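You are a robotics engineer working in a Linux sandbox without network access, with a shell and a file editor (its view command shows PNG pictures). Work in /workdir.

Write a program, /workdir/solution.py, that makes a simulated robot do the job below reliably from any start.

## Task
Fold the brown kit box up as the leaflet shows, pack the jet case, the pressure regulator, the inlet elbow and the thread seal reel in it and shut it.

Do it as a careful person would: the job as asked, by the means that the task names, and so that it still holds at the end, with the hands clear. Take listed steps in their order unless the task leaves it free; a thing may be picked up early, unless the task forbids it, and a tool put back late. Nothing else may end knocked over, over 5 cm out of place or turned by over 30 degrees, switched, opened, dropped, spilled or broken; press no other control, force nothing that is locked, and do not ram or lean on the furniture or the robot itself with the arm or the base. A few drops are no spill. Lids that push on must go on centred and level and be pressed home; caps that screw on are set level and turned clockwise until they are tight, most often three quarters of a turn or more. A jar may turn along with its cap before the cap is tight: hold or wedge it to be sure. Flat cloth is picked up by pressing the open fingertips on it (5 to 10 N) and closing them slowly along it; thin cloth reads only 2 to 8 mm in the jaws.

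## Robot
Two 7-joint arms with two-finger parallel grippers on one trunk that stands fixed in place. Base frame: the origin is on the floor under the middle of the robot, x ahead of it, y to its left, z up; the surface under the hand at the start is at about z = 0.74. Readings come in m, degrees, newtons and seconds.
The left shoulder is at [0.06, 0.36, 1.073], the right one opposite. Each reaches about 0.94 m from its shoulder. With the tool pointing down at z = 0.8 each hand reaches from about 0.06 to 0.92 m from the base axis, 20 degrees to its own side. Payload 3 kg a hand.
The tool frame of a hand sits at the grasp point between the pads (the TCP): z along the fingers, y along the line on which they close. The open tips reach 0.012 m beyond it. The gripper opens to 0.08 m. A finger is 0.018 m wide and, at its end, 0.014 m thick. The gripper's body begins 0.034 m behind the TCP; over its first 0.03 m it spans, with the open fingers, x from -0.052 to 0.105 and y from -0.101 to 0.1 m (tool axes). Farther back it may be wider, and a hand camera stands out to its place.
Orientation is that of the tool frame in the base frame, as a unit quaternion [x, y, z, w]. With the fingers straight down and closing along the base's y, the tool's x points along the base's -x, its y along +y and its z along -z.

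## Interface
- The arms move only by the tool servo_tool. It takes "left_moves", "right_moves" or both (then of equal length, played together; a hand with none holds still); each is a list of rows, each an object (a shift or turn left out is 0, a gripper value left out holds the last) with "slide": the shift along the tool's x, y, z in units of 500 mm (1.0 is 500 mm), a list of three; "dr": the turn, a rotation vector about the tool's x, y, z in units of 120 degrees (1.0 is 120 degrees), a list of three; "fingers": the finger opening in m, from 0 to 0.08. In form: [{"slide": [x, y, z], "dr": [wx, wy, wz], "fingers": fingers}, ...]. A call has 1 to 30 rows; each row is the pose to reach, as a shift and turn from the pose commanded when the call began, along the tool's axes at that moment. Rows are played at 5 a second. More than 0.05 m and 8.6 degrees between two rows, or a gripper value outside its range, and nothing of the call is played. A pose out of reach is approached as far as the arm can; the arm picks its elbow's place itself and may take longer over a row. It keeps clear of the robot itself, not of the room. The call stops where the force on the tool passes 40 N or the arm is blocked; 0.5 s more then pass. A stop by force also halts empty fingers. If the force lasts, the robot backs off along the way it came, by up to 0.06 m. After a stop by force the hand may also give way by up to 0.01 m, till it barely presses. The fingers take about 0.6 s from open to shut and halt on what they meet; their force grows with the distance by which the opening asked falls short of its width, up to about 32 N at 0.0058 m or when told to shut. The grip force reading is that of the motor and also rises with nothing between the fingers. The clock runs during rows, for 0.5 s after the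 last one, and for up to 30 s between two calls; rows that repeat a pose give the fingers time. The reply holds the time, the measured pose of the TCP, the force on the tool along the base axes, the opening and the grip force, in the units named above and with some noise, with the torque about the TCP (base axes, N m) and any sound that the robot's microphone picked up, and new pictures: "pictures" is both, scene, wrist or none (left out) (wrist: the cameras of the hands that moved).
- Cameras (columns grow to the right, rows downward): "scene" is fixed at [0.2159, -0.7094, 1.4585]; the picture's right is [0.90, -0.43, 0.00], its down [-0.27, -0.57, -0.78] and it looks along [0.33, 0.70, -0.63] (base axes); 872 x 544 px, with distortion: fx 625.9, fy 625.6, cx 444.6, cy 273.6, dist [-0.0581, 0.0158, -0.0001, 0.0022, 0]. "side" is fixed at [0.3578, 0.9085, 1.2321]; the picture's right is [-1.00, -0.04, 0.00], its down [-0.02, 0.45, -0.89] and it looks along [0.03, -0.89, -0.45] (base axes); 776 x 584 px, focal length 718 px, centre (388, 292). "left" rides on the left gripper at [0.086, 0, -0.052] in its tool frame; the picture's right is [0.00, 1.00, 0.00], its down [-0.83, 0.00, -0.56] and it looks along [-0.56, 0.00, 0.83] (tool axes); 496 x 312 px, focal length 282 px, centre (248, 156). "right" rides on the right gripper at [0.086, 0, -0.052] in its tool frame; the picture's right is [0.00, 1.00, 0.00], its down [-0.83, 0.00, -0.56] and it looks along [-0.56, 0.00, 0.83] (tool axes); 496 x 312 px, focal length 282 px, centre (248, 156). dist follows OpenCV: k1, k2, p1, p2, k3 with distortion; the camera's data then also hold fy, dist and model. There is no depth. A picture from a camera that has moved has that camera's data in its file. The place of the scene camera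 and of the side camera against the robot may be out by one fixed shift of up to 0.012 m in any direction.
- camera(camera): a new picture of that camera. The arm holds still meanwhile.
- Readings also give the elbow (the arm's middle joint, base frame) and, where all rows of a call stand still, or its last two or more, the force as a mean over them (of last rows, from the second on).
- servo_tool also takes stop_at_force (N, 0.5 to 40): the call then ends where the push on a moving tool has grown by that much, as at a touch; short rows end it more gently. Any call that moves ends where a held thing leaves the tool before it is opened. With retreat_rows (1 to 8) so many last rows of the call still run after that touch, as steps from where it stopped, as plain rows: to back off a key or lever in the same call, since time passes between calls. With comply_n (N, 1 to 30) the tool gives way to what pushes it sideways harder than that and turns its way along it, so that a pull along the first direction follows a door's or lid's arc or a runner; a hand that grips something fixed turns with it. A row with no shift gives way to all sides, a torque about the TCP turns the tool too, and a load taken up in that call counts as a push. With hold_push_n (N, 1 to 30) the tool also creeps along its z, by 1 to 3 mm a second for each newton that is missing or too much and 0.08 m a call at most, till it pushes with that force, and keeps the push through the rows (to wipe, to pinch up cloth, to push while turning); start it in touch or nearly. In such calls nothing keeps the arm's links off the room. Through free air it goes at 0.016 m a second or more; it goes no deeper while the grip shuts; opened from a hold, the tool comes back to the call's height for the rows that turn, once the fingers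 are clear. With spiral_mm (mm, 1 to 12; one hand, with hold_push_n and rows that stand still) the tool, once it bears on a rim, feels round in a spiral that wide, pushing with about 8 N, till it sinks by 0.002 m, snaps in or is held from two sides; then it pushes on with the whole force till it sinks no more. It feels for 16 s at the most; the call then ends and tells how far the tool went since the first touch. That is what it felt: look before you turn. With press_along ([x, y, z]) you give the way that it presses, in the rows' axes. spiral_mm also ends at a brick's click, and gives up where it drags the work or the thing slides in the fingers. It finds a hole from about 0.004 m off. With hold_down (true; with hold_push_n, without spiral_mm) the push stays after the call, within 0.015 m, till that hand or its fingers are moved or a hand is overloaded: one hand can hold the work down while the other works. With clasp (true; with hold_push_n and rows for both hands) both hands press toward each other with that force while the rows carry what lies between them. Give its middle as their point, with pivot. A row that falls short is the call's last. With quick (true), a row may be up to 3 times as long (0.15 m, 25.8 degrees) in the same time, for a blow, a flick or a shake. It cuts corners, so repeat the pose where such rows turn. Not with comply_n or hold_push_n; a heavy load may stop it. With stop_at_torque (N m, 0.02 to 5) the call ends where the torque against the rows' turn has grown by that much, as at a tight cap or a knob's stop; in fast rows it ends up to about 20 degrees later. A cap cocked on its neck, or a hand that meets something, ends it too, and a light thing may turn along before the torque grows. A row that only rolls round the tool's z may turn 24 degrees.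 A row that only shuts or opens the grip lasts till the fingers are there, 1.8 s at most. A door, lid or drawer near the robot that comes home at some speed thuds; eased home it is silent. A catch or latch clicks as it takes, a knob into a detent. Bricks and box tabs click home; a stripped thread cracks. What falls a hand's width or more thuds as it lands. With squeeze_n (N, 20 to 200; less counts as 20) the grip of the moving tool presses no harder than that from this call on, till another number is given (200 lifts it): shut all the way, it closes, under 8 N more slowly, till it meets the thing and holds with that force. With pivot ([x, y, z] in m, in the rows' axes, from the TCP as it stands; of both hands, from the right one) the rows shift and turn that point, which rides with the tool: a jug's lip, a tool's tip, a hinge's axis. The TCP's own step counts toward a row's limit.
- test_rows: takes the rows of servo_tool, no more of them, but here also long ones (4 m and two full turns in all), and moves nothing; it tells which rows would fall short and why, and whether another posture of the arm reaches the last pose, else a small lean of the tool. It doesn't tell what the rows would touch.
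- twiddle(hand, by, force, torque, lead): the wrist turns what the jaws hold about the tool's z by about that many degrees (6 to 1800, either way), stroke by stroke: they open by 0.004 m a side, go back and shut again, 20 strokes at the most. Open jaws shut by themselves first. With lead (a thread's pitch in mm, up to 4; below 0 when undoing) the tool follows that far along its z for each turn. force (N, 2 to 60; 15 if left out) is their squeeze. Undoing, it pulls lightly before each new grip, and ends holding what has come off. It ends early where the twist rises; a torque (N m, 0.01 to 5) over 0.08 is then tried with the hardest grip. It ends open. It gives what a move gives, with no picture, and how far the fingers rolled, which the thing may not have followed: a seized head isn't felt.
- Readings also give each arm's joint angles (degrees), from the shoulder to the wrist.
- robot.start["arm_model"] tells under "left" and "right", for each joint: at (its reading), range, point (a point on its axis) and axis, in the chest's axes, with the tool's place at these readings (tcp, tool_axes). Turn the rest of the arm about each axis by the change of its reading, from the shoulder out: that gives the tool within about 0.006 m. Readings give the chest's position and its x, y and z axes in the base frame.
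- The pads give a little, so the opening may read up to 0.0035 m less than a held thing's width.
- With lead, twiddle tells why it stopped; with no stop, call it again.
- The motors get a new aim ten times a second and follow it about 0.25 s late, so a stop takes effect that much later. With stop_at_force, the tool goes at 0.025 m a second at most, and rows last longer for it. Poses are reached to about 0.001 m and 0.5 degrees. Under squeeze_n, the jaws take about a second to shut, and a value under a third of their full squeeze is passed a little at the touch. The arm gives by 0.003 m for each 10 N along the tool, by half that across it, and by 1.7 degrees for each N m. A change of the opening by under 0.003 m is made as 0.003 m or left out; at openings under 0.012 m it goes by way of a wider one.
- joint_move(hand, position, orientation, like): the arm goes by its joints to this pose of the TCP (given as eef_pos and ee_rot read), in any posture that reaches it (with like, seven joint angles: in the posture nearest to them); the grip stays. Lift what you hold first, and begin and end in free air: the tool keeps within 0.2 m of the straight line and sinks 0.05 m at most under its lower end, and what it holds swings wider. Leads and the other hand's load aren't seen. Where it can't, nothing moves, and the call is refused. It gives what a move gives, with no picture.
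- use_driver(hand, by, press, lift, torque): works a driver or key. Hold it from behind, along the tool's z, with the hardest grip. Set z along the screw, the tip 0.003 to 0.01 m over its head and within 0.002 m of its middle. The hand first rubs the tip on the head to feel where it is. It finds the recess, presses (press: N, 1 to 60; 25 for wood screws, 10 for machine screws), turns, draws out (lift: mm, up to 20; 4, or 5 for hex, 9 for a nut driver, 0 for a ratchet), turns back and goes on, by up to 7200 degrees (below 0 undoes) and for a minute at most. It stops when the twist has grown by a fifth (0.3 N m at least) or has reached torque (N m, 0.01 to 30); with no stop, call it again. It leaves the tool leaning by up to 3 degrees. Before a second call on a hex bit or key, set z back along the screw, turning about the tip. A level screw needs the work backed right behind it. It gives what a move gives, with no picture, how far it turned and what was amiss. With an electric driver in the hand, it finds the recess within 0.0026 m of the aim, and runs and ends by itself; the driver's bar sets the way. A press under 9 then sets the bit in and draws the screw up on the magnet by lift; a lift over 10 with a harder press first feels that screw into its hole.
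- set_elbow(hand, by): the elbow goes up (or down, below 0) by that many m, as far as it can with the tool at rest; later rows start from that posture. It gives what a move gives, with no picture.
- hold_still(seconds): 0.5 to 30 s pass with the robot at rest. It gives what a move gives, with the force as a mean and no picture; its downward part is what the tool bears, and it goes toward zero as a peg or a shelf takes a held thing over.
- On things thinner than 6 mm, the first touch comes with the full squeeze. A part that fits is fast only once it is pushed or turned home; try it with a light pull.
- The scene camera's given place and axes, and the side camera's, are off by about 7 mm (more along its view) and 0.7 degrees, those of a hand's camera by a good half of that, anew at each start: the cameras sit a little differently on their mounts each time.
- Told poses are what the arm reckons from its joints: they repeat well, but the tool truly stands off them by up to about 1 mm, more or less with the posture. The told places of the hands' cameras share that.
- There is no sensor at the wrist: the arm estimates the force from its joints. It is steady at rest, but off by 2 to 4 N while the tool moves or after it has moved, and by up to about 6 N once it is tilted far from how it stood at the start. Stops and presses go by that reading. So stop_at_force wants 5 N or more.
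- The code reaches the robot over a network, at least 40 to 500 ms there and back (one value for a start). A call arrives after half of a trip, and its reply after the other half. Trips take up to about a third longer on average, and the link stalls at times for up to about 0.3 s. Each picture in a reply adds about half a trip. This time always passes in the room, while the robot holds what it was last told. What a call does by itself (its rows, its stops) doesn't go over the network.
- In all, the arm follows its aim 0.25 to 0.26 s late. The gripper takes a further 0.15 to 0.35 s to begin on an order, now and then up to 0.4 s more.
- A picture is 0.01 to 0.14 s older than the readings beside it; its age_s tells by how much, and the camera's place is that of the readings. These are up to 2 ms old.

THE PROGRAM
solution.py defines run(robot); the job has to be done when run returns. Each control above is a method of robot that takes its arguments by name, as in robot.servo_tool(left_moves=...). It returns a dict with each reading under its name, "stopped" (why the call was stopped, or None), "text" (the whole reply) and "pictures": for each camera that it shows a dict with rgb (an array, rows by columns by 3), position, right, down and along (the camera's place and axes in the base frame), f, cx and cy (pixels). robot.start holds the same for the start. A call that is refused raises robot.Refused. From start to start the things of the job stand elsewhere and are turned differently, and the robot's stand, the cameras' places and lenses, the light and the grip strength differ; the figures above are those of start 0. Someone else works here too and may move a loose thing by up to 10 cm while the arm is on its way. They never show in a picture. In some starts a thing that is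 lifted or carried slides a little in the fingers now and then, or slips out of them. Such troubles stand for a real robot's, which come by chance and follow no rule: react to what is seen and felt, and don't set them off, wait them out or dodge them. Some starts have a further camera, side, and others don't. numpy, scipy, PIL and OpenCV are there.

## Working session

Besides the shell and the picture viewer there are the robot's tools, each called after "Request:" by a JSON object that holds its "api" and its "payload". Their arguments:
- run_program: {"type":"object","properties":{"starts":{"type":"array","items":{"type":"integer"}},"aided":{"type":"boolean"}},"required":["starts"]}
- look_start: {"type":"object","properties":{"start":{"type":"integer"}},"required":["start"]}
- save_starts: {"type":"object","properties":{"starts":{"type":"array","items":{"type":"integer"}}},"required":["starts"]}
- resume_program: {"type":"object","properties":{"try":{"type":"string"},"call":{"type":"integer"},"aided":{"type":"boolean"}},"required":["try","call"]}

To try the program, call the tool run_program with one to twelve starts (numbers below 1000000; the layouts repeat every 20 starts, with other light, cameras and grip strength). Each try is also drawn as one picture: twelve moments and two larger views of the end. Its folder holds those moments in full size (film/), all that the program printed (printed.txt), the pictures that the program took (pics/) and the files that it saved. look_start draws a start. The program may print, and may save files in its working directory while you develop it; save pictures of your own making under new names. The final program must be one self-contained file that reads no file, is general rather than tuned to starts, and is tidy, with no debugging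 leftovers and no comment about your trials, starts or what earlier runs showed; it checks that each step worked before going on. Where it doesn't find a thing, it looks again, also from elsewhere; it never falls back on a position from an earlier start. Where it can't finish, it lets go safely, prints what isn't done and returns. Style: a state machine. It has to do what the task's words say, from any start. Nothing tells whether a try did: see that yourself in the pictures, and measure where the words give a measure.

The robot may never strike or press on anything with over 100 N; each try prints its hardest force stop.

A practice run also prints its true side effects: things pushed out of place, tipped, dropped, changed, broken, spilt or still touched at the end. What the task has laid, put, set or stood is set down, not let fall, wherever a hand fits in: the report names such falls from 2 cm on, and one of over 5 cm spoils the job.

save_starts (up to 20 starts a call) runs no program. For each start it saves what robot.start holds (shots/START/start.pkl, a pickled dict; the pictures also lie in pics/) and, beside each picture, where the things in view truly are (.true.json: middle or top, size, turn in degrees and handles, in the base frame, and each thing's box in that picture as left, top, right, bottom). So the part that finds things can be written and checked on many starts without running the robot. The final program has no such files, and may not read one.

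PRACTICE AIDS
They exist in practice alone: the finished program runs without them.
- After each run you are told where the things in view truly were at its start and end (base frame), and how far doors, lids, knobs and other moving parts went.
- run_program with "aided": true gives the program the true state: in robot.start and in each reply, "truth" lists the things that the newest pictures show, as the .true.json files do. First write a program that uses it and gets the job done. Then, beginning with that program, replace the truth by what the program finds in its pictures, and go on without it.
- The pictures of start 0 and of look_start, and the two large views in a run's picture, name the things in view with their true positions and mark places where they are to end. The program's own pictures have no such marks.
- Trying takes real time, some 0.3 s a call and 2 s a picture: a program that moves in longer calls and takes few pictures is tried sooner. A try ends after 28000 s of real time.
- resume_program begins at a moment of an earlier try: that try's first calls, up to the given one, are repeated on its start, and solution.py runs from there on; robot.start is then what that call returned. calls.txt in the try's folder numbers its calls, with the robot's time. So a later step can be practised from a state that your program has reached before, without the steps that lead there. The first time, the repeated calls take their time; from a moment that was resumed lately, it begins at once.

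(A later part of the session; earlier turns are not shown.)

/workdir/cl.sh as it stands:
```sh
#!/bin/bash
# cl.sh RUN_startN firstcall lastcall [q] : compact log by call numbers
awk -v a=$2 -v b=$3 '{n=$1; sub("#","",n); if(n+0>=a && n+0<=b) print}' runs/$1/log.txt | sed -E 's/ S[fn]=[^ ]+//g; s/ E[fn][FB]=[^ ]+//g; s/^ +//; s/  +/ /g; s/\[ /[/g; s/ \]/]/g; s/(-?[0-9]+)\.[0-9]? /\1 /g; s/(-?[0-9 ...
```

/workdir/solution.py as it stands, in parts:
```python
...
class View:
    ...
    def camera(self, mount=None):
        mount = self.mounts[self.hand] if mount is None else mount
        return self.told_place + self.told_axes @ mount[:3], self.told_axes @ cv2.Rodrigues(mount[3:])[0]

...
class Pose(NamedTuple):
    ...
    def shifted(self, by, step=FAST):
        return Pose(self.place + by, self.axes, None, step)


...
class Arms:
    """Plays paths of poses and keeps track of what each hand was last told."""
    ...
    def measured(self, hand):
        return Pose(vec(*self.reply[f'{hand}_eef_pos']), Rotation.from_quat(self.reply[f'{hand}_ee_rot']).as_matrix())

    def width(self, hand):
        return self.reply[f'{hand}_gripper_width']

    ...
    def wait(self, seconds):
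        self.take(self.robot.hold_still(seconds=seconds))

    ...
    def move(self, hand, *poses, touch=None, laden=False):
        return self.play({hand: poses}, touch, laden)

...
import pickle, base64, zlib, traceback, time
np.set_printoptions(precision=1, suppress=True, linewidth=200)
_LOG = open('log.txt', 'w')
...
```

```bash
cd /workdir && G='B\[|STATE|TROUBLE|txt|fit' W=110 N=200 ./cl.sh 065_start8 190 392 | awk '/fit/{print substr($0,1,62); next} {print}' | tail -52; python3 sm.py 065 | grep -v '^  '
```

```text
#205 fit n299 sh0.000 (0.537,-0.056,0.6) err(-1.3,-2.0,-0.4) t
#210 fit n168 sh0.000 (0.537,-0.057,1.0) err(-0.7,-2.6,-0.0) t
#210 STATE roll_over
#213 txt ['stopped in row 1 (left hand): the force on the tool passed its limit at 40 N
#213 TROUBLE roll_over stopped in row 1 (left hand): the force on the tool passed its limit at 40 N
#216 s l [1 123 31] F[0 -0 0] w79 B[0.539, -0.059, 0.741]1 IW=90
#217 s l [-49 477 299] F[1 -0 0] w79 B[0.481, -0.368, 0.978]0 FW=88 IW=87 WT=68
#218 txt ['right hand out of reach, approached as far as the arm can: row 1']
#219 s l [-34 378 406] F[1 -1 -0] w0 B[0.475, -0.254, 0.741]-3 IW=63 WT=51 RFE=87 FW=51 LFE=87
#219 txt ['heard: thud', 'stopped in row 5 (right hand): the held thing left the tool; the commanded pose is n
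#225 fit n500 sh0.000 (0.476,-0.254,-3.0) err(0.9,0.2,-0.0) ti
#225 STATE roll_over
#225 STATE front_wall
#229 fit n140 sh0.000 (0.476,-0.254,-2.9) err(0.9,-0.3,0.1) ti
#234 fit n119 sh0.000 (0.476,-0.256,-2.8) err(1.1,-2.1,0.2) ti
#234 STATE roll_over
#236 txt ['right hand out of reach, approached as far as the arm can: row 1']
#248 txt ['heard: click, click']
#252 fit n97 sh0.000 (0.477,-0.258,-2.7) err(1.3,-2.3,0.3) til
#252 STATE back_wall
#258 fit n131 sh0.000 (0.478,-0.256,-3.0) err(2.1,-1.5,0.0) ti
#264 fit n89 sh0.000 (0.475,-0.255,-2.9) err(-0.5,-0.0,0.1) ti
#270 s l [51 285 13] F[2 16 6] w62 B[0.475, -0.257, 0.741]-3.0
#273 fit n87 sh0.000 (0.475,-0.257,-3.4) err(-1.0,0.6,-0.4) ti
#290 fit n130 sh0.000 (0.477,-0.258,-3.1) err(1.4,-0.2,-0.1) t
#290 STATE wings
#297 fit n58 sh0.000 (0.477,-0.260,-3.2) err(1.3,-2.0,-0.2) ti
#299 s r [99 206 13] F[0 -1 1] w79 B[0.476, -0.258, 0.746]-3 L=-0
#302 s r [92 204 14] F[16 -3 0] w80 B[0.472, -0.259, 0.747]-4 BW=5
#307 fit n58 sh0.000 (0.473,-0.259,-4.1) err(1.7,-0.4,-0.1) ti
#316 fit n58 sh0.000 (0.472,-0.258,-4.2) err(1.7,0.5,-0.2) til
#318 s r [53 206 45] F[2 -2 1] w79 B[0.47, -0.259, 0.751]-4 RLW=89 L=-0
#328 fit n93 sh0.000 (0.471,-0.261,-4.9) err(-0.3,-1.8,-0.9) t
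#330 fit n60 sh0.000 (0.472,-0.259,-4.0) err(1.4,-0.2,-0.0) ti
#333 s r [-95 206 13] F[-11 -1 5] w79 B[0.473, -0.259, 0.75]-4.0
#335 s r [-93 206 13] F[-16 -5 7] w79 B[0.477, -0.259, 0.751]-3.0
#337 s r [-102 207 61] F[0 -0 0] w79 B[0.482, -0.259, 0.747]-3 LLW=27 L=-4
#339 fit n61 sh0.000 (0.484,-0.259,-2.4) err(2.2,-0.0,0.6) til
#342 s r [-26 207 29] F[-2 -0 2] w79 B[0.482, -0.258, 0.75]-3 L=-1 LLW=155
#351 fit n63 sh0.000 (0.483,-0.259,-2.6) err(2.2,-0.4,0.4) til
#351 STATE flap
#353 s l [-15 306 154] F[-0 1 0] w0 B[0.48, -0.259, 0.741]-2 LF=14
#357 fit n114 sh0.000 (0.481,-0.261,-2.5) err(1.0,-2.0,-0.5) t
#360 txt ['right hand out of reach, approached as far as the arm can: row 1']
#361 s r [-9 154 17] F[-4 -3 15] w79 B[0.48, -0.258, 0.751]-2.0
#364 fit n81 sh0.000 (0.480,-0.258,-2.5) err(-0.2,-0.3,-0.5) t
#373 fit n81 sh0.000 (0.479,-0.260,-3.0) err(-0.8,-0.9,-0.0) t
#382 s r [-9 152 23] F[-0 -3 2] w79 B[0.48, -0.26, 0.744]-3.0
#383 s l [-1 289 154] F[0 -0 -0] w0 B[0.48, -0.26, 0.741]-3.0
#387 fit n120 sh0.000 (0.480,-0.262,-2.8) err(0.2,-1.9,0.2) ti
#387 STATE pack
#390 txt ['right hand out of reach, approached as far as the arm can: row 1']
065_start0 calibr#6:15s/F6/1f/e0 near_s#51:74s/F31/5f/e1 shift#91:21s/F5/1f/e0 far_si#104:72s/F29/5f/e1 ears#146:95s/F23/1f/e1 ears#187:8s/F3/1f/e0 front_#192:35s/F17/3f/e2 roll_o#208:31s/F7/1f/e0 front_#225:17s/F21/2f/e1 roll_o#233:28s/F25/1f/e0 back_w#245:104s/F25/5f/e1 wings#293:102s/F28/7f/e2 flap#353:80s/F24/4f/e1 pack#390:27s/F6/1f/e1 pack#403:27s/F5/1f/e1 pack#417:27s/F5/1f/e1 pack#435:17s/F3/0f/e0
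065_start10 calibr#6:19s/F2/1f/e2 near_s#54:86s/F30/5f/e2 shift#95:30s/F3/1f/e2 far_si#111:82s/F32/5f/e2 ears#150:108s/F25/1f/e2 ears#192:10s/F2/1f/e2 front_#197:42s/F15/3f/e2 roll_o#214:26s/F4/1f/e2 front_#226:21s/F18/2f/e1 roll_o#234:44s/F21/1f/e2 roll_o#254:26s/F6/1f/e2 front_#267:32s/F19/2f/e1
065_start4 calibr#6:14s/F3/1f/e1 near_s#41:64s/F30/5f/e1 shift#79:21s/F3/1f/e1 far_si#92:62s/F29/5f/e1 ears#131:90s/F26/1f/e1 ears#172:8s/F2/1f/e1 front_#177:36s/F14/3f/e4 roll_o#196:20s/F3/1f/e1 front_#209:18s/F17/2f/e3 roll_o#218:31s/F21/1f/e2 back_w#233:99s/F24/5f/e2 wings#283:110s/F30/8f/e3 flap#350:74s/F23/4f/e2 pack#387:27s/F2/1f/e2 pack#401:25s/F3/1f/e2 pack#415:26s/F3/1f/e1 pack#429:24s/F2/1f/e0 raise_#442:62s/F24/3f/e2 shut#473:26s/F4/0f/e0 verify#483:9s/F2/1f/e2
065_start5 calibr#6:13s/F3/1f/e0 near_s#40:62s/F32/5f/e1 shift#77:19s/F3/1f/e1 far_si#90:64s/F32/5f/e1 ears#129:90s/F25/1f/e0 ears#170:8s/F4/1f/e0 front_#175:34s/F14/3f/e4 roll_o#193:20s/F5/1f/e2 front_#206:17s/F16/2f/e2 roll_o#214:32s/F20/1f/e2 back_w#230:97s/F24/5f/e1 wings#277:109s/F33/8f/e2 flap#344:74s/F24/4f/e2 pack#380:33s/F3/1f/e1 pack#396:22s/F4/1f/e1 pack#409:28s/F3/1f/e1 pack#424:23s/F3/1f/e1 raise_#437:66s/F25/3f/e3 shut#468:26s/F37/0f/e0 shut#482:43s/F22/2f/e2 shut#504:24s/F21/1f/e2
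065_start6 calibr#6:14s/F2/1f/e0 near_s#69:71s/F30/5f/e1 shift#107:20s/F2/1f/e1 far_si#120:67s/F30/5f/e1 ears#161:92s/F25/1f/e1 ears#203:8s/F3/1f/e0 front_#208:35s/F17/3f/e3 roll_o#225:29s/F7/1f/e1 front_#241:17s/F19/2f/e1 roll_o#249:33s/F21/1f/e1 back_w#266:101s/F23/5f/e1 wings#314:100s/F30/7f/e1 flap#376:72s/F24/4f/e1 pack#412:25s/F2/1f/e1 pack#425:23s/F2/1f/e2 pack#438:27s/F3/1f/e1 pack#452:23s/F4/1f/e1 raise_#465:63s/F25/3f/e2 shut#495:28s/F35/0f/e0 shut#509:45s/F21/2f/e1 shut#531:24s/F24/1f/e1
065_start8 calibr#6:17s/F2/1f/e0 near_s#30:78s/F28/5f/e1 shift#69:25s/F4/1f/e1 far_si#82:77s/F31/5f/e1 ears#122:103s/F25/1f/e0 ears#164:9s/F2/1f/e0 front_#169:40s/F15/3f/e2 roll_o#187:31s/F6/1f/e2 front_#202:20s/F15/2f/e3 roll_o#210:30s/F5/1f/e1 front_#225:20s/F14/2f/e2 roll_o#234:39s/F24/1f/e2 back_w#252:90s/F24/4f/e2 wings#290:114s/F29/7f/e2 flap#351:78s/F23/4f/e2 pack#387:33s/F3/1f/e2 pack#401:19s/F4/0f/e0
```

```bash
cd /workdir && ls runs/065_start0 | head -30 | tr '\n' ' '; ls runs/065_start0/pics | tail -8 | tr '\n' ' '; sed -n '420,426p;440,446p' runs/065_start0/calls.txt | cut -c1-200; for r in 065_start{0,4,5,6} 064_start{1,2}; do echo $r $(grep -A4 'parts elbow' runs/$r/log.txt | grep -E 'parts elbow[^ ]* ?[^ ]* ?[^ ]*$|w4[0-3]' | sed -E 's/.*parts elbow//; s/.* w([0-9.]+) .*/w\1/' | tr '\n' ' '); done
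```

```text
calls.txt film film.png fit_104.pkl fit_107.pkl fit_113.pkl fit_124.pkl fit_134.pkl fit_146.pkl fit_151.pkl fit_18.pkl fit_192.pkl fit_195.pkl fit_200.pkl fit_208.pkl fit_225.pkl fit_228.pkl fit_233.pkl fit_245.pkl fit_250.pkl fit_257.pkl fit_267.pkl fit_275.pkl fit_293.pkl fit_299.pkl fit_308.pkl fit_317.pkl fit_329.pkl fit_331.pkl fit_341.pkl 486_left.json 486_left.png 487_right.json 487_right.png 490_left.json 490_left.png 492_left.json 492_left.png 420 811.6 s servo_tool
421 811.8 s camera
422 813.2 s servo_tool
423 814.9 s servo_tool
424 816.7 s servo_tool
425 819.3 s servo_tool
426 821.0 s hold_still
440 840.9 s camera
441 842.8 s servo_tool
442 844.5 s servo_tool
443 846.5 s servo_tool
444 848.1 s servo_tool
065_start0 (0.558,0.385,16)err[2.6 1.6]7 w42.2 w42.1 (0.557,0.403,96)err[1.9 0.7]7 w42.0 (0.524,0.323,62)err[1.3 0.5]7 (0.525,0.321,62)err[ 2.1 -0.8]7 w42.1
065_start4 (0.523,0.215,106)err[-0.2 -2.6]-4 w42.1 w42.1 (0.522,0.381,174)err[ 1.8 -1.4]-6 w42.1 w42.1
065_start5 (0.376,0.215,268)err[ 2.8 -1.1]-7 w42.2 w42.2
065_start6 (0.420,0.351,214)err[ 2.1 -2.6]-6 w42.8 w42.8 w42.3 w42.3
064_start1 w42.8 w42.8 (0.456,0.383,270)err[ 3.5 -0.3]-5 w42.8 w42.8
064_start2 (0.443,0.219,304)err[ 1.1 -2.5]6 w41.8 w41.8 (0.442,0.381,6)err[ 2.4 -0.1]5 w42.2 w42.2
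```

```bash
cd /workdir && cat > tmp/m.py <<'EOF'
import cv2,numpy as np,glob,sys
fs=sorted(glob.glob('runs/065_start0/pics/*.png'))
fs=[f for f in fs if 'left' in f]
ims=[cv2.imread(f) for f in (fs[-5],fs[-1])]
print(fs[-5],fs[-1])
ims=[cv2.resize(i[110:270,170:330],None,fx=3,fy=3,interpolation=cv2.INTER_CUBIC) for i in ims]
cv2.imwrite('tmp/a.png',np.hstack(ims))
EOF
python3 tmp/m.py; grep -h -A12 'inlet elbow' shots/0/pics/*scene.true.json 2>/dev/null | head -30 | tr -d '\n ' | cut -c1-500
```

```text
runs/065_start0/pics/473_left.png runs/065_start0/pics/492_left.png
{"time_s":0.0,"things":[{"name":"brownkitbox","centre":[0.538,0.105,0.741],"size":[0.192,0.156,0.002],"yaw":156.0,"tilt":0,"foot_top_z":[0.74,0.742],"box":[349,251,464,308]},{"name":"jetcase","centre":[0.443,-0.28,0.75],"size":[0.06,0.036,0.02],"yaw":-94.0,"tilt":0,"foot_top_z":[0.74,0.76],"box":[434,436,478,488]},{"name":"brownkitboxinside","top":[0.537,0.104,0.742],"size":[0.166,0.121],"yaw":156.0},{"name":"pressureregulator","centre":[0.643,-0.352,0.751],"size":[0.066,0.04,0.022],"yaw":-113.0
```

View /workdir/tmp/a.png

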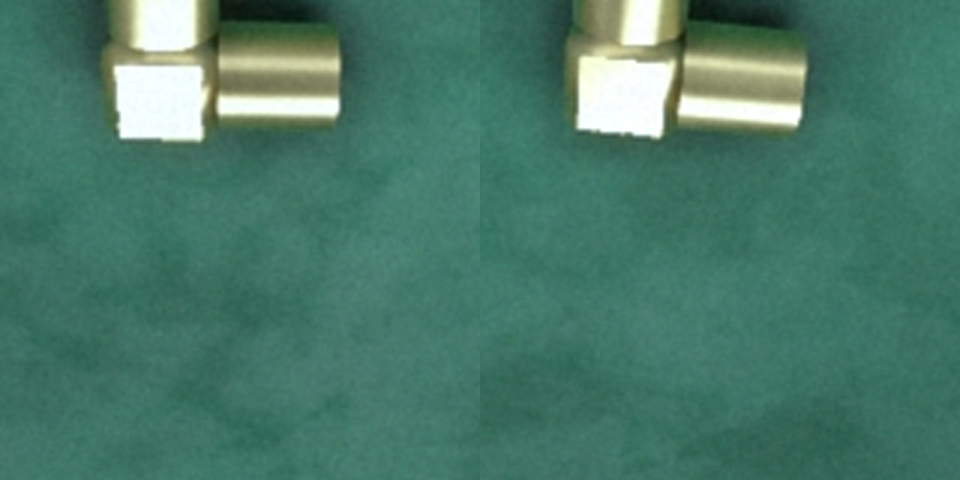

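```bash
cd /workdir && cat > x3.py <<'EOF'

def run(robot):
    a = Arms(robot); h = 'left'
    print('grip', robot.start['left_grip_force'], a.width(h))
    g = a.aim[h]
    def rep(tag): print(tag, a.reply['clock'], a.reply['left_grip_force'], a.width(h), a.reply['stopped'], [(t['centre'], t.get('tilt')) for t in robot.camera(camera='left').get('truth', []) if 'elbow' in t['name']], a.measured(h).place)
    try:
        a.move(h, g.shifted(Z * 0.032, 0.016), laden=True); rep('lift')
        a.wait(3); rep('held')
        for k in range(4):
            a.move(h, g.shifted(Z * 0.032 + Y * 0.06 * (1 - k % 2), 0.03), laden=True); rep('side')
    except Trouble as e: rep(str(e))
EOF
python3 build.py extra=x3.py; sed -i 's/precision=1,/precision=4,/' solution.py
```

```text
(no output)
```

Request:
{"api": "resume_program", "payload": {"try": "065_start0", "call": 443, "aided": true}}

```text
start 0: the program ran to its end; ended at 848 s after 2 calls; force stops 1, the hardest at 40 N; side effects: inlet elbow was let fall 3 cm into its place; picture: runs/066_start0/film.png
truly, at the start (base frame, m): brown kit box middle [0.538, 0.105, 0.741], turned 156.0 degrees; jet case middle [0.443, -0.28, 0.75], turned -94.0 degrees; brown kit box inside top [0.537, 0.104, 0.742], turned 156.0 degrees; pressure regulator middle [0.643, -0.352, 0.751], turned -113.0 degrees; inlet elbow middle [0.555, 0.383, 0.75], turned 9.0 degrees; thread seal reel middle [0.405, 0.411, 0.749], turned 77.0 degrees; brown kit box right front ear middle [0.469, 0.25, 0.741], turned to -0.0 degrees (shut 90.0, open 0.0); brown kit box wall top middle [0.591, 0.225, 0.741], turned to -0.0 degrees (shut 90.0, open 0.0); brown kit box front wall middle [0.579, 0.2, 0.741], turned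 to -0.0 degrees (shut 90.0, open 0.0); brown kit box inner wall middle [0.602, 0.251, 0.741], turned to -0.0 degrees (shut 90.0, open 0.0); brown kit box right side middle [0.426, 0.154, 0.741], turned to 0.0 degrees (shut 90.0, open 0.0); brown kit box left lid wing middle [0.557, -0.128, 0.741], turned to 0.0 degrees (shut 90.0, open 0.0); brown kit box left back ear middle [0.607, -0.038, 0.741], turned to 0.0 degrees (shut 90.0, open 0.0); leaflet middle [0.815, -0.048, 0.873], turned -97.0 degrees; brown kit box left front ear middle [0.691, 0.152, 0.741], turned to -0.0 degrees (shut 90.0, open 0.0); brown kit box right back ear middle [0.385, 0.06, 0.741], turned to 0.0 degrees (shut 90.0, open 0.0)
truly, at the end (base frame, m): brown kit box middle [0.486, 0.053, 0.741], turned 179.0 degrees; jet case middle [0.441, 0.075, 0.752], turned 179.0 degrees; brown kit box inside top [0.486, 0.052, 0.742], turned 179.0 degrees; pressure regulator middle [0.531, 0.071, 0.753], turned 179.0 degrees; inlet elbow middle [0.526, 0.321, 0.75], turned 73.0 degrees; thread seal reel middle [0.405, 0.411, 0.749], turned 77.0 degrees; brown kit box front wall middle [0.488, 0.132, 0.767], turned to 89.5 degrees (shut 90.0, open 0.0); brown kit box left front ear middle [0.555, 0.128, 0.767], turned to 89.6 degrees (shut 90.0, open 0.0); brown kit box wall top middle [0.488, 0.129, 0.792], turned to 83.9 degrees (shut 90.0, open 0.0); brown kit box inner wall middle [0.488, 0.126, 0.768], turned to 95.2 degrees (shut 90.0, open 0.0); brown kit box right front ear middle [0.42, 0.13, 0.767], turned to 89.6 degrees (shut 90.0, open 0.0); brown kit box left side middle [0.583, 0.052, 0.767], turned to 89.3 degrees (shut 90.0, open 0.0); brown kit box right side middle [0.39, 0.055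, 0.767], turned to 89.3 degrees (shut 90.0, open 0.0); brown kit box lid flap middle [0.481, -0.232, 0.781], turned to 55.3 degrees (shut 90.0, open 0.0); brown kit box left back ear middle [0.554, -0.023, 0.767], turned to 89.6 degrees (shut 90.0, open 0.0); brown kit box right back ear middle [0.416, -0.021, 0.767], turned to 89.5 degrees (shut 90.0, open 0.0)
truly, parts that move: brown kit box right front ear turns from 90 (shut) to 0 (open) degrees: -0 at the start, -53.5 to 152.3 on the way, 89.6 at the end; brown kit box wall top turns from 90 (shut) to 0 (open) degrees: -0 at the start, -0 to 99.4 on the way, 83.9 at the end; brown kit box front wall turns from 90 (shut) to 0 (open) degrees: -0 at the start, -0.2 to 90.4 on the way, 89.5 at the end; brown kit box inner wall turns from 90 (shut) to 0 (open) degrees: -0 at the start, -0 to 102.6 on the way, 95.2 at the end; brown kit box right side turns from 90 (shut) to 0 (open) degrees: 0 at the start, 0 to 158.1 on the way, 89.3 at the end; brown kit box left lid wing turns from 90 (shut) to 0 (open) degrees: 0 at the start, 0 to 170.6 on the way, 97.4 at the end; brown kit box left back ear turns from 90 (shut) to 0 (open) degrees: 0 at the start, -50.7 to 155.9 on the way, 89.6 at the end; brown kit box left front ear turns from 90 (shut) to 0 (open) degrees: -0 at the start, -50.3 to 152.5 on the way, 89.6 at the end
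grip 32.0 0.0421
stopped in row 2 (left hand): the held thing left the tool; the commanded pose is now the measured one 848.0 0.1 0.0321 stopped in row 2 (left hand): the held thing left the tool; the commanded pose is now the measured one [([0.526, 0.321, 0.75], 0)] [0.5323 0.3173 0.7921]
```

```bash
cd /workdir && cat > x3.py <<'EOF'

def run(robot):
    a = Arms(robot); h = 'left'
    g = a.aim[h]
    def rep(tag): print(tag[:20], a.reply['clock'], a.reply['left_grip_force'], a.width(h), [(t['centre'], t.get('yaw'), t.get('tilt')) for t in robot.camera(camera='left').get('truth', []) if 'elbow' in t['name']], a.measured(h).place)
    rep('start'); a.wait(3); rep('on table')
    try:
        for z in (0.003, 0.008, 0.015, 0.032):
            a.move(h, g.shifted(Z * z, 0.016), laden=True); rep('lift')
        a.wait(3); rep('held')
        for k in range(2):
            a.move(h, g.shifted(Z * 0.032 + Y * 0.06 * (1 - k % 2), 0.03), laden=True); rep('side')
    except Trouble as e: rep(str(e))
EOF
python3 build.py extra=x3.py; sed -i 's/precision=1,/precision=4,/' solution.py
```

```text
(no output)
```

Request:
{"api": "resume_program", "payload": {"try": "065_start0", "call": 443, "aided": true}}

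```text
start 0: the program ran to its end; ended at 863 s after 17 calls; force stops 0; side effects: kit elbow is still touched; picture: runs/067_start0/film.png
truly, at the start (base frame, m): brown kit box middle [0.538, 0.105, 0.741], turned 156.0 degrees; jet case middle [0.443, -0.28, 0.75], turned -94.0 degrees; brown kit box inside top [0.537, 0.104, 0.742], turned 156.0 degrees; pressure regulator middle [0.643, -0.352, 0.751], turned -113.0 degrees; inlet elbow middle [0.555, 0.383, 0.75], turned 9.0 degrees; thread seal reel middle [0.405, 0.411, 0.749], turned 77.0 degrees; brown kit box right front ear middle [0.469, 0.25, 0.741], turned to -0.0 degrees (shut 90.0, open 0.0); brown kit box wall top middle [0.591, 0.225, 0.741], turned to -0.0 degrees (shut 90.0, open 0.0); brown kit box front wall middle [0.579, 0.2, 0.741], turned to -0.0 degrees (shut 90.0, open 0.0); brown kit box inner wall middle [0.602, 0.251, 0.741], turned to -0.0 degrees (shut 90.0, open 0.0); brown kit box right side middle [0.426, 0.154, 0.741], turned to 0.0 degrees (shut 90.0, open 0.0); brown kit box left lid wing middle [0.557, -0.128, 0.741], turned to 0.0 degrees (shut 90.0, open 0.0); brown kit box left back ear middle [0.607, -0.038, 0.741], turned to 0.0 degrees (shut 90.0, open 0.0); leaflet middle [0.815, -0.048, 0.873], turned -97.0 degrees; brown kit box left front ear middle [0.691, 0.152, 0.741], turned to -0.0 degrees (shut 90.0, open 0.0); brown kit box right back ear middle [0.385, 0.06, 0.741], turned to 0.0 degrees (shut 90.0, open 0.0)
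truly, at the end (base frame, m): brown kit box middle [0.486, 0.053, 0.741], turned 179.0 degrees; jet case middle [0.441, 0.075, 0.752], turned 179.0 degrees; brown kit box inside top [0.486, 0.052, 0.742], turned 179.0 degrees; pressure regulator middle [0.531, 0.071, 0.753], turned 179.0 degrees; inlet elbow middle [0.522, 0.323, 0.782], turned 63.0 degrees; thread seal reel middle [0.405, 0.411, 0.749], turned 77.0 degrees; brown kit box front wall middle [0.488, 0.132, 0.767], turned to 89.5 degrees (shut 90.0, open 0.0); brown kit box wall top middle [0.488, 0.129, 0.792], turned to 83.9 degrees (shut 90.0, open 0.0); brown kit box inner wall middle [0.488, 0.126, 0.768], turned to 95.2 degrees (shut 90.0, open 0.0); brown kit box left side middle [0.583, 0.052, 0.767], turned to 89.3 degrees (shut 90.0, open 0.0); brown kit box right side middle [0.39, 0.055, 0.767], turned to 89.3 degrees (shut 90.0, open 0.0); brown kit box lid flap middle [0.481, -0.232, 0.781], turned to 55.3 degrees (shut 90.0, open 0.0); brown kit box left back ear middle [0.554, -0.023, 0.767], turned to 89.6 degrees (shut 90.0, open 0.0); brown kit box right back ear middle [0.416, -0.021, 0.767], turned to 89.5 degrees (shut 90.0, open 0.0); brown kit box back wall middle [0.484, -0.05, 0.744], turned to 6.8 degrees (shut 90.0, open 0.0); brown kit box left lid wing middle [0.572, -0.151, 0.775], turned to 97.4 degrees (shut 90.0, open 0.0)
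truly, parts that move: brown kit box right front ear turns from 90 (shut) to 0 (open) degrees: -0 at the start, -0 to -0 on the way, -0 at the end; brown kit box wall top turns from 90 (shut) to 0 (open) degrees: -0 at the start, -0 to 83.9 on the way, 83.9 at the end; brown kit box front wall turns from 90 (shut) to 0 (open) degrees: -0 at the start, -0 to 89.5 on the way, 89.5 at the end; brown kit box inner wall turns from 90 (shut) to 0 (open) degrees: -0 at the start, -0 to 95.2 on the way, 95.2 at the end; brown kit box right side turns from 90 (shut) to 0 (open) degrees: 0 at the start, 0 to 89.3 on the way, 89.3 at the end; brown kit box left lid wing turns from 90 (shut) to 0 (open) degrees: 0 at the start, 0 to 97.4 on the way, 97.4 at the end; brown kit box left back ear turns from 90 (shut) to 0 (open) degrees: 0 at the start, 0 to 89.6 on the way, 89.6 at the end; brown kit box left front ear turns from 90 (shut) to 0 (open) degrees: -0 at the start, -0 to -0 on the way, -0 at the end
start 846.5 32.0 0.0421 [([0.523, 0.322, 0.75], 63.0, 0)] [0.5321 0.3175 0.7602]
on table 850.5 31.7 0.0421 [([0.523, 0.322, 0.75], 63.0, 0)] [0.5321 0.3175 0.7602]
lift 851.7 32.3 0.0421 [([0.523, 0.322, 0.753], 63.0, 0)] [0.5319 0.3173 0.7631]
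lift 853.0 32.5 0.0421 [([0.523, 0.322, 0.759], 63.0, 0)] [0.532  0.3176 0.768 ]
lift 854.2 31.7 0.0421 [([0.523, 0.322, 0.766], 63.0, 0)] [0.5322 0.3176 0.7755]
lift 855.5 31.7 0.0421 [([0.523, 0.322, 0.783], 63.0, 0)] [0.5318 0.3173 0.7921]
held 859.5 31.9 0.0421 [([0.523, 0.322, 0.783], 63.0, 0)] [0.5321 0.3173 0.7922]
side 860.9 32.3 0.0421 [([0.523, 0.383, 0.783], 63.0, 0)] [0.5321 0.377  0.793 ]
side 862.3 32.3 0.0421 [([0.522, 0.323, 0.782], 63.0, 0)] [0.5318 0.3182 0.7919]
```

```bash
cd /workdir && ./cl.sh 065_start10 233 279 | grep -v ' s l ' | cut -c1-130; ./cl.sh 065_start4 217 232 | cut -c1-130
```

```text
#233 s r [-0 -199 182] F[-1 1 1] w0
#234 fit n175 sh0.000 (0.539,-0.027,1.3) err(-0.1,0.0,0.3) tilt0 front=20 top=62
#234 STATE roll_over
#235 s r [-0 -194 50] F[-0 0 1] w59
#236 s r [1 -71 28] F[1 -4 6] w30 B[0.539, -0.025, 0.747]2 FW=59 BW=4 IW=43 WT=73 RFE=98 LFE=97
#237 s r [0 -72 27] F[1 2 3] w30 RFE=100 LFE=99
#239 s r [0 -74 27] F[2 1 1] w28 FW=62 IW=71 WT=47
#241 s r [0 -75 28] F[1 3 1] w26 IW=84 WT=34 RS=90
#243 s r [-0 -76 24] F[-2 -0 6] w26 B[0.539, -0.026, 0.744]1 FW=65 BW=2
#245 s r [-0 -76 22] F[-0 -1 4] w30 IW=80 WT=39
#246 s r [0 -67 110] F[-1 0 1] w79 B[0.539, -0.026, 0.741]1 IW=49 WT=60 FW=35 RFE=88 LFE=88
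#247 s r [-0 -76 63] F[-1 -0 4] w79 IW=53 FW=22 WT=66
#248 s r [-0 -76 62] F[-3 -1 11] w79
#249 s r [0 -75 61] F[-4 0 15] w79 IW=49 WT=61
#250 s r [0 -75 60] F[-5 0 19] w79
#251 s r [0 -75 60] F[-5 1 20] w79
#252 s r [-0 -77 66] F[-0 1 1] w79 FW=26 WT=58 RFE=85
#253 s r [-0 -199 182] F[-1 1 1] w0 IW=46
#254 fit n147 sh0.000 (0.540,-0.029,1.0) err(0.9,-1.7,0.0) tilt0 front=29 top=88 inner=14/46
#254 STATE roll_over
#255 s r [-0 -187 61] F[-1 -1 1] w80
#256 s r [4 -73 73] F[-0 -0 1] w64 B[0.542, -0.012, 0.741]2 WT=61 FW=32
#256 txt ['stopped in row 18 (right hand): the force on the tool passed its limit at 43 N
#256 TROUBLE roll_over stopped in row 18 (right hand): the force on the tool passed its limit at 43 N
#258 s r [4 -75 74] F[-0 -0 1] w80
#260 s r [-68 -394 297] F[-0 -0 0] w80
#261 s r [-66 -390 300] F[-1 -0 -0] w80
#262 s r [-45 -270 430] F[-2 1 0] w0
#265 s r [-24 -271 409] F[-0 0 1] w0
#267 fit n1007 sh0.000 (0.540,-0.010,1.8) err(-1.7,2.0,-0.2) tilt0 front=29/32 top=88/61 inner=13/48
#267 STATE roll_over
#267 STATE front_wall
#268 s r [-19 -159 173] F[-0 -0 0] w0
#270 fit n314 sh0.000 (0.541,-0.011,2.2) err(-0.6,1.2,0.2) tilt0 front=29/32 top=90/61 inner=15/48
#274 s r [0 -200 183] F[-2 1 0] w0
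#275 fit n148 sh0.000 (0.543,-0.013,2.1) err(0.5,-1.1,0.1) tilt0 front=32 top=90/61 inner=16/48
#277 s r [-0 -197 182] F[-2 0 0] w15
#279 s r [-76 -404 300] F[-1 1 1] w15
#279 END
#217 s r [-0 -199 181] F[-1 0 -0] w0
#218 fit n251 sh0.000 (0.514,-0.053,1.1) err(0.4,-2.8,0.1) tilt0 front=26 top=32/39 inner=10/2
#218 STATE roll_over
#219 s r [-0 -195 50] F[-0 1 1] w59
#220 s r [-0 -67 27] F[0 6 4] w25 IW=60 FW=90 WT=99 LFE=90 RFE=90 LS=90
#221 s r [-0 -74 29] F[-2 -1 9] w7 IW=109 WT=72
#223 s r [-0 -73 28] F[-0 4 7] w8 IW=104 WT=76
#225 s r [-0 -73 28] F[2 5 3] w9 IW=98 WT=83
#225 txt ['heard: click, click']
#227 s r [-0 -73 28] F[0 1 0] w30
#228 s r [-1 -67 109] F[0 1 -0] w80
#229 s r [-1 -76 67] F[-3 1 15] w80
#230 s r [-1 -76 67] F[-4 1 21] w80
#231 s r [-1 -76 73] F[0 2 -1] w80
#232 s r [-0 -199 181] F[1 0 -0] w0 RS=90
```

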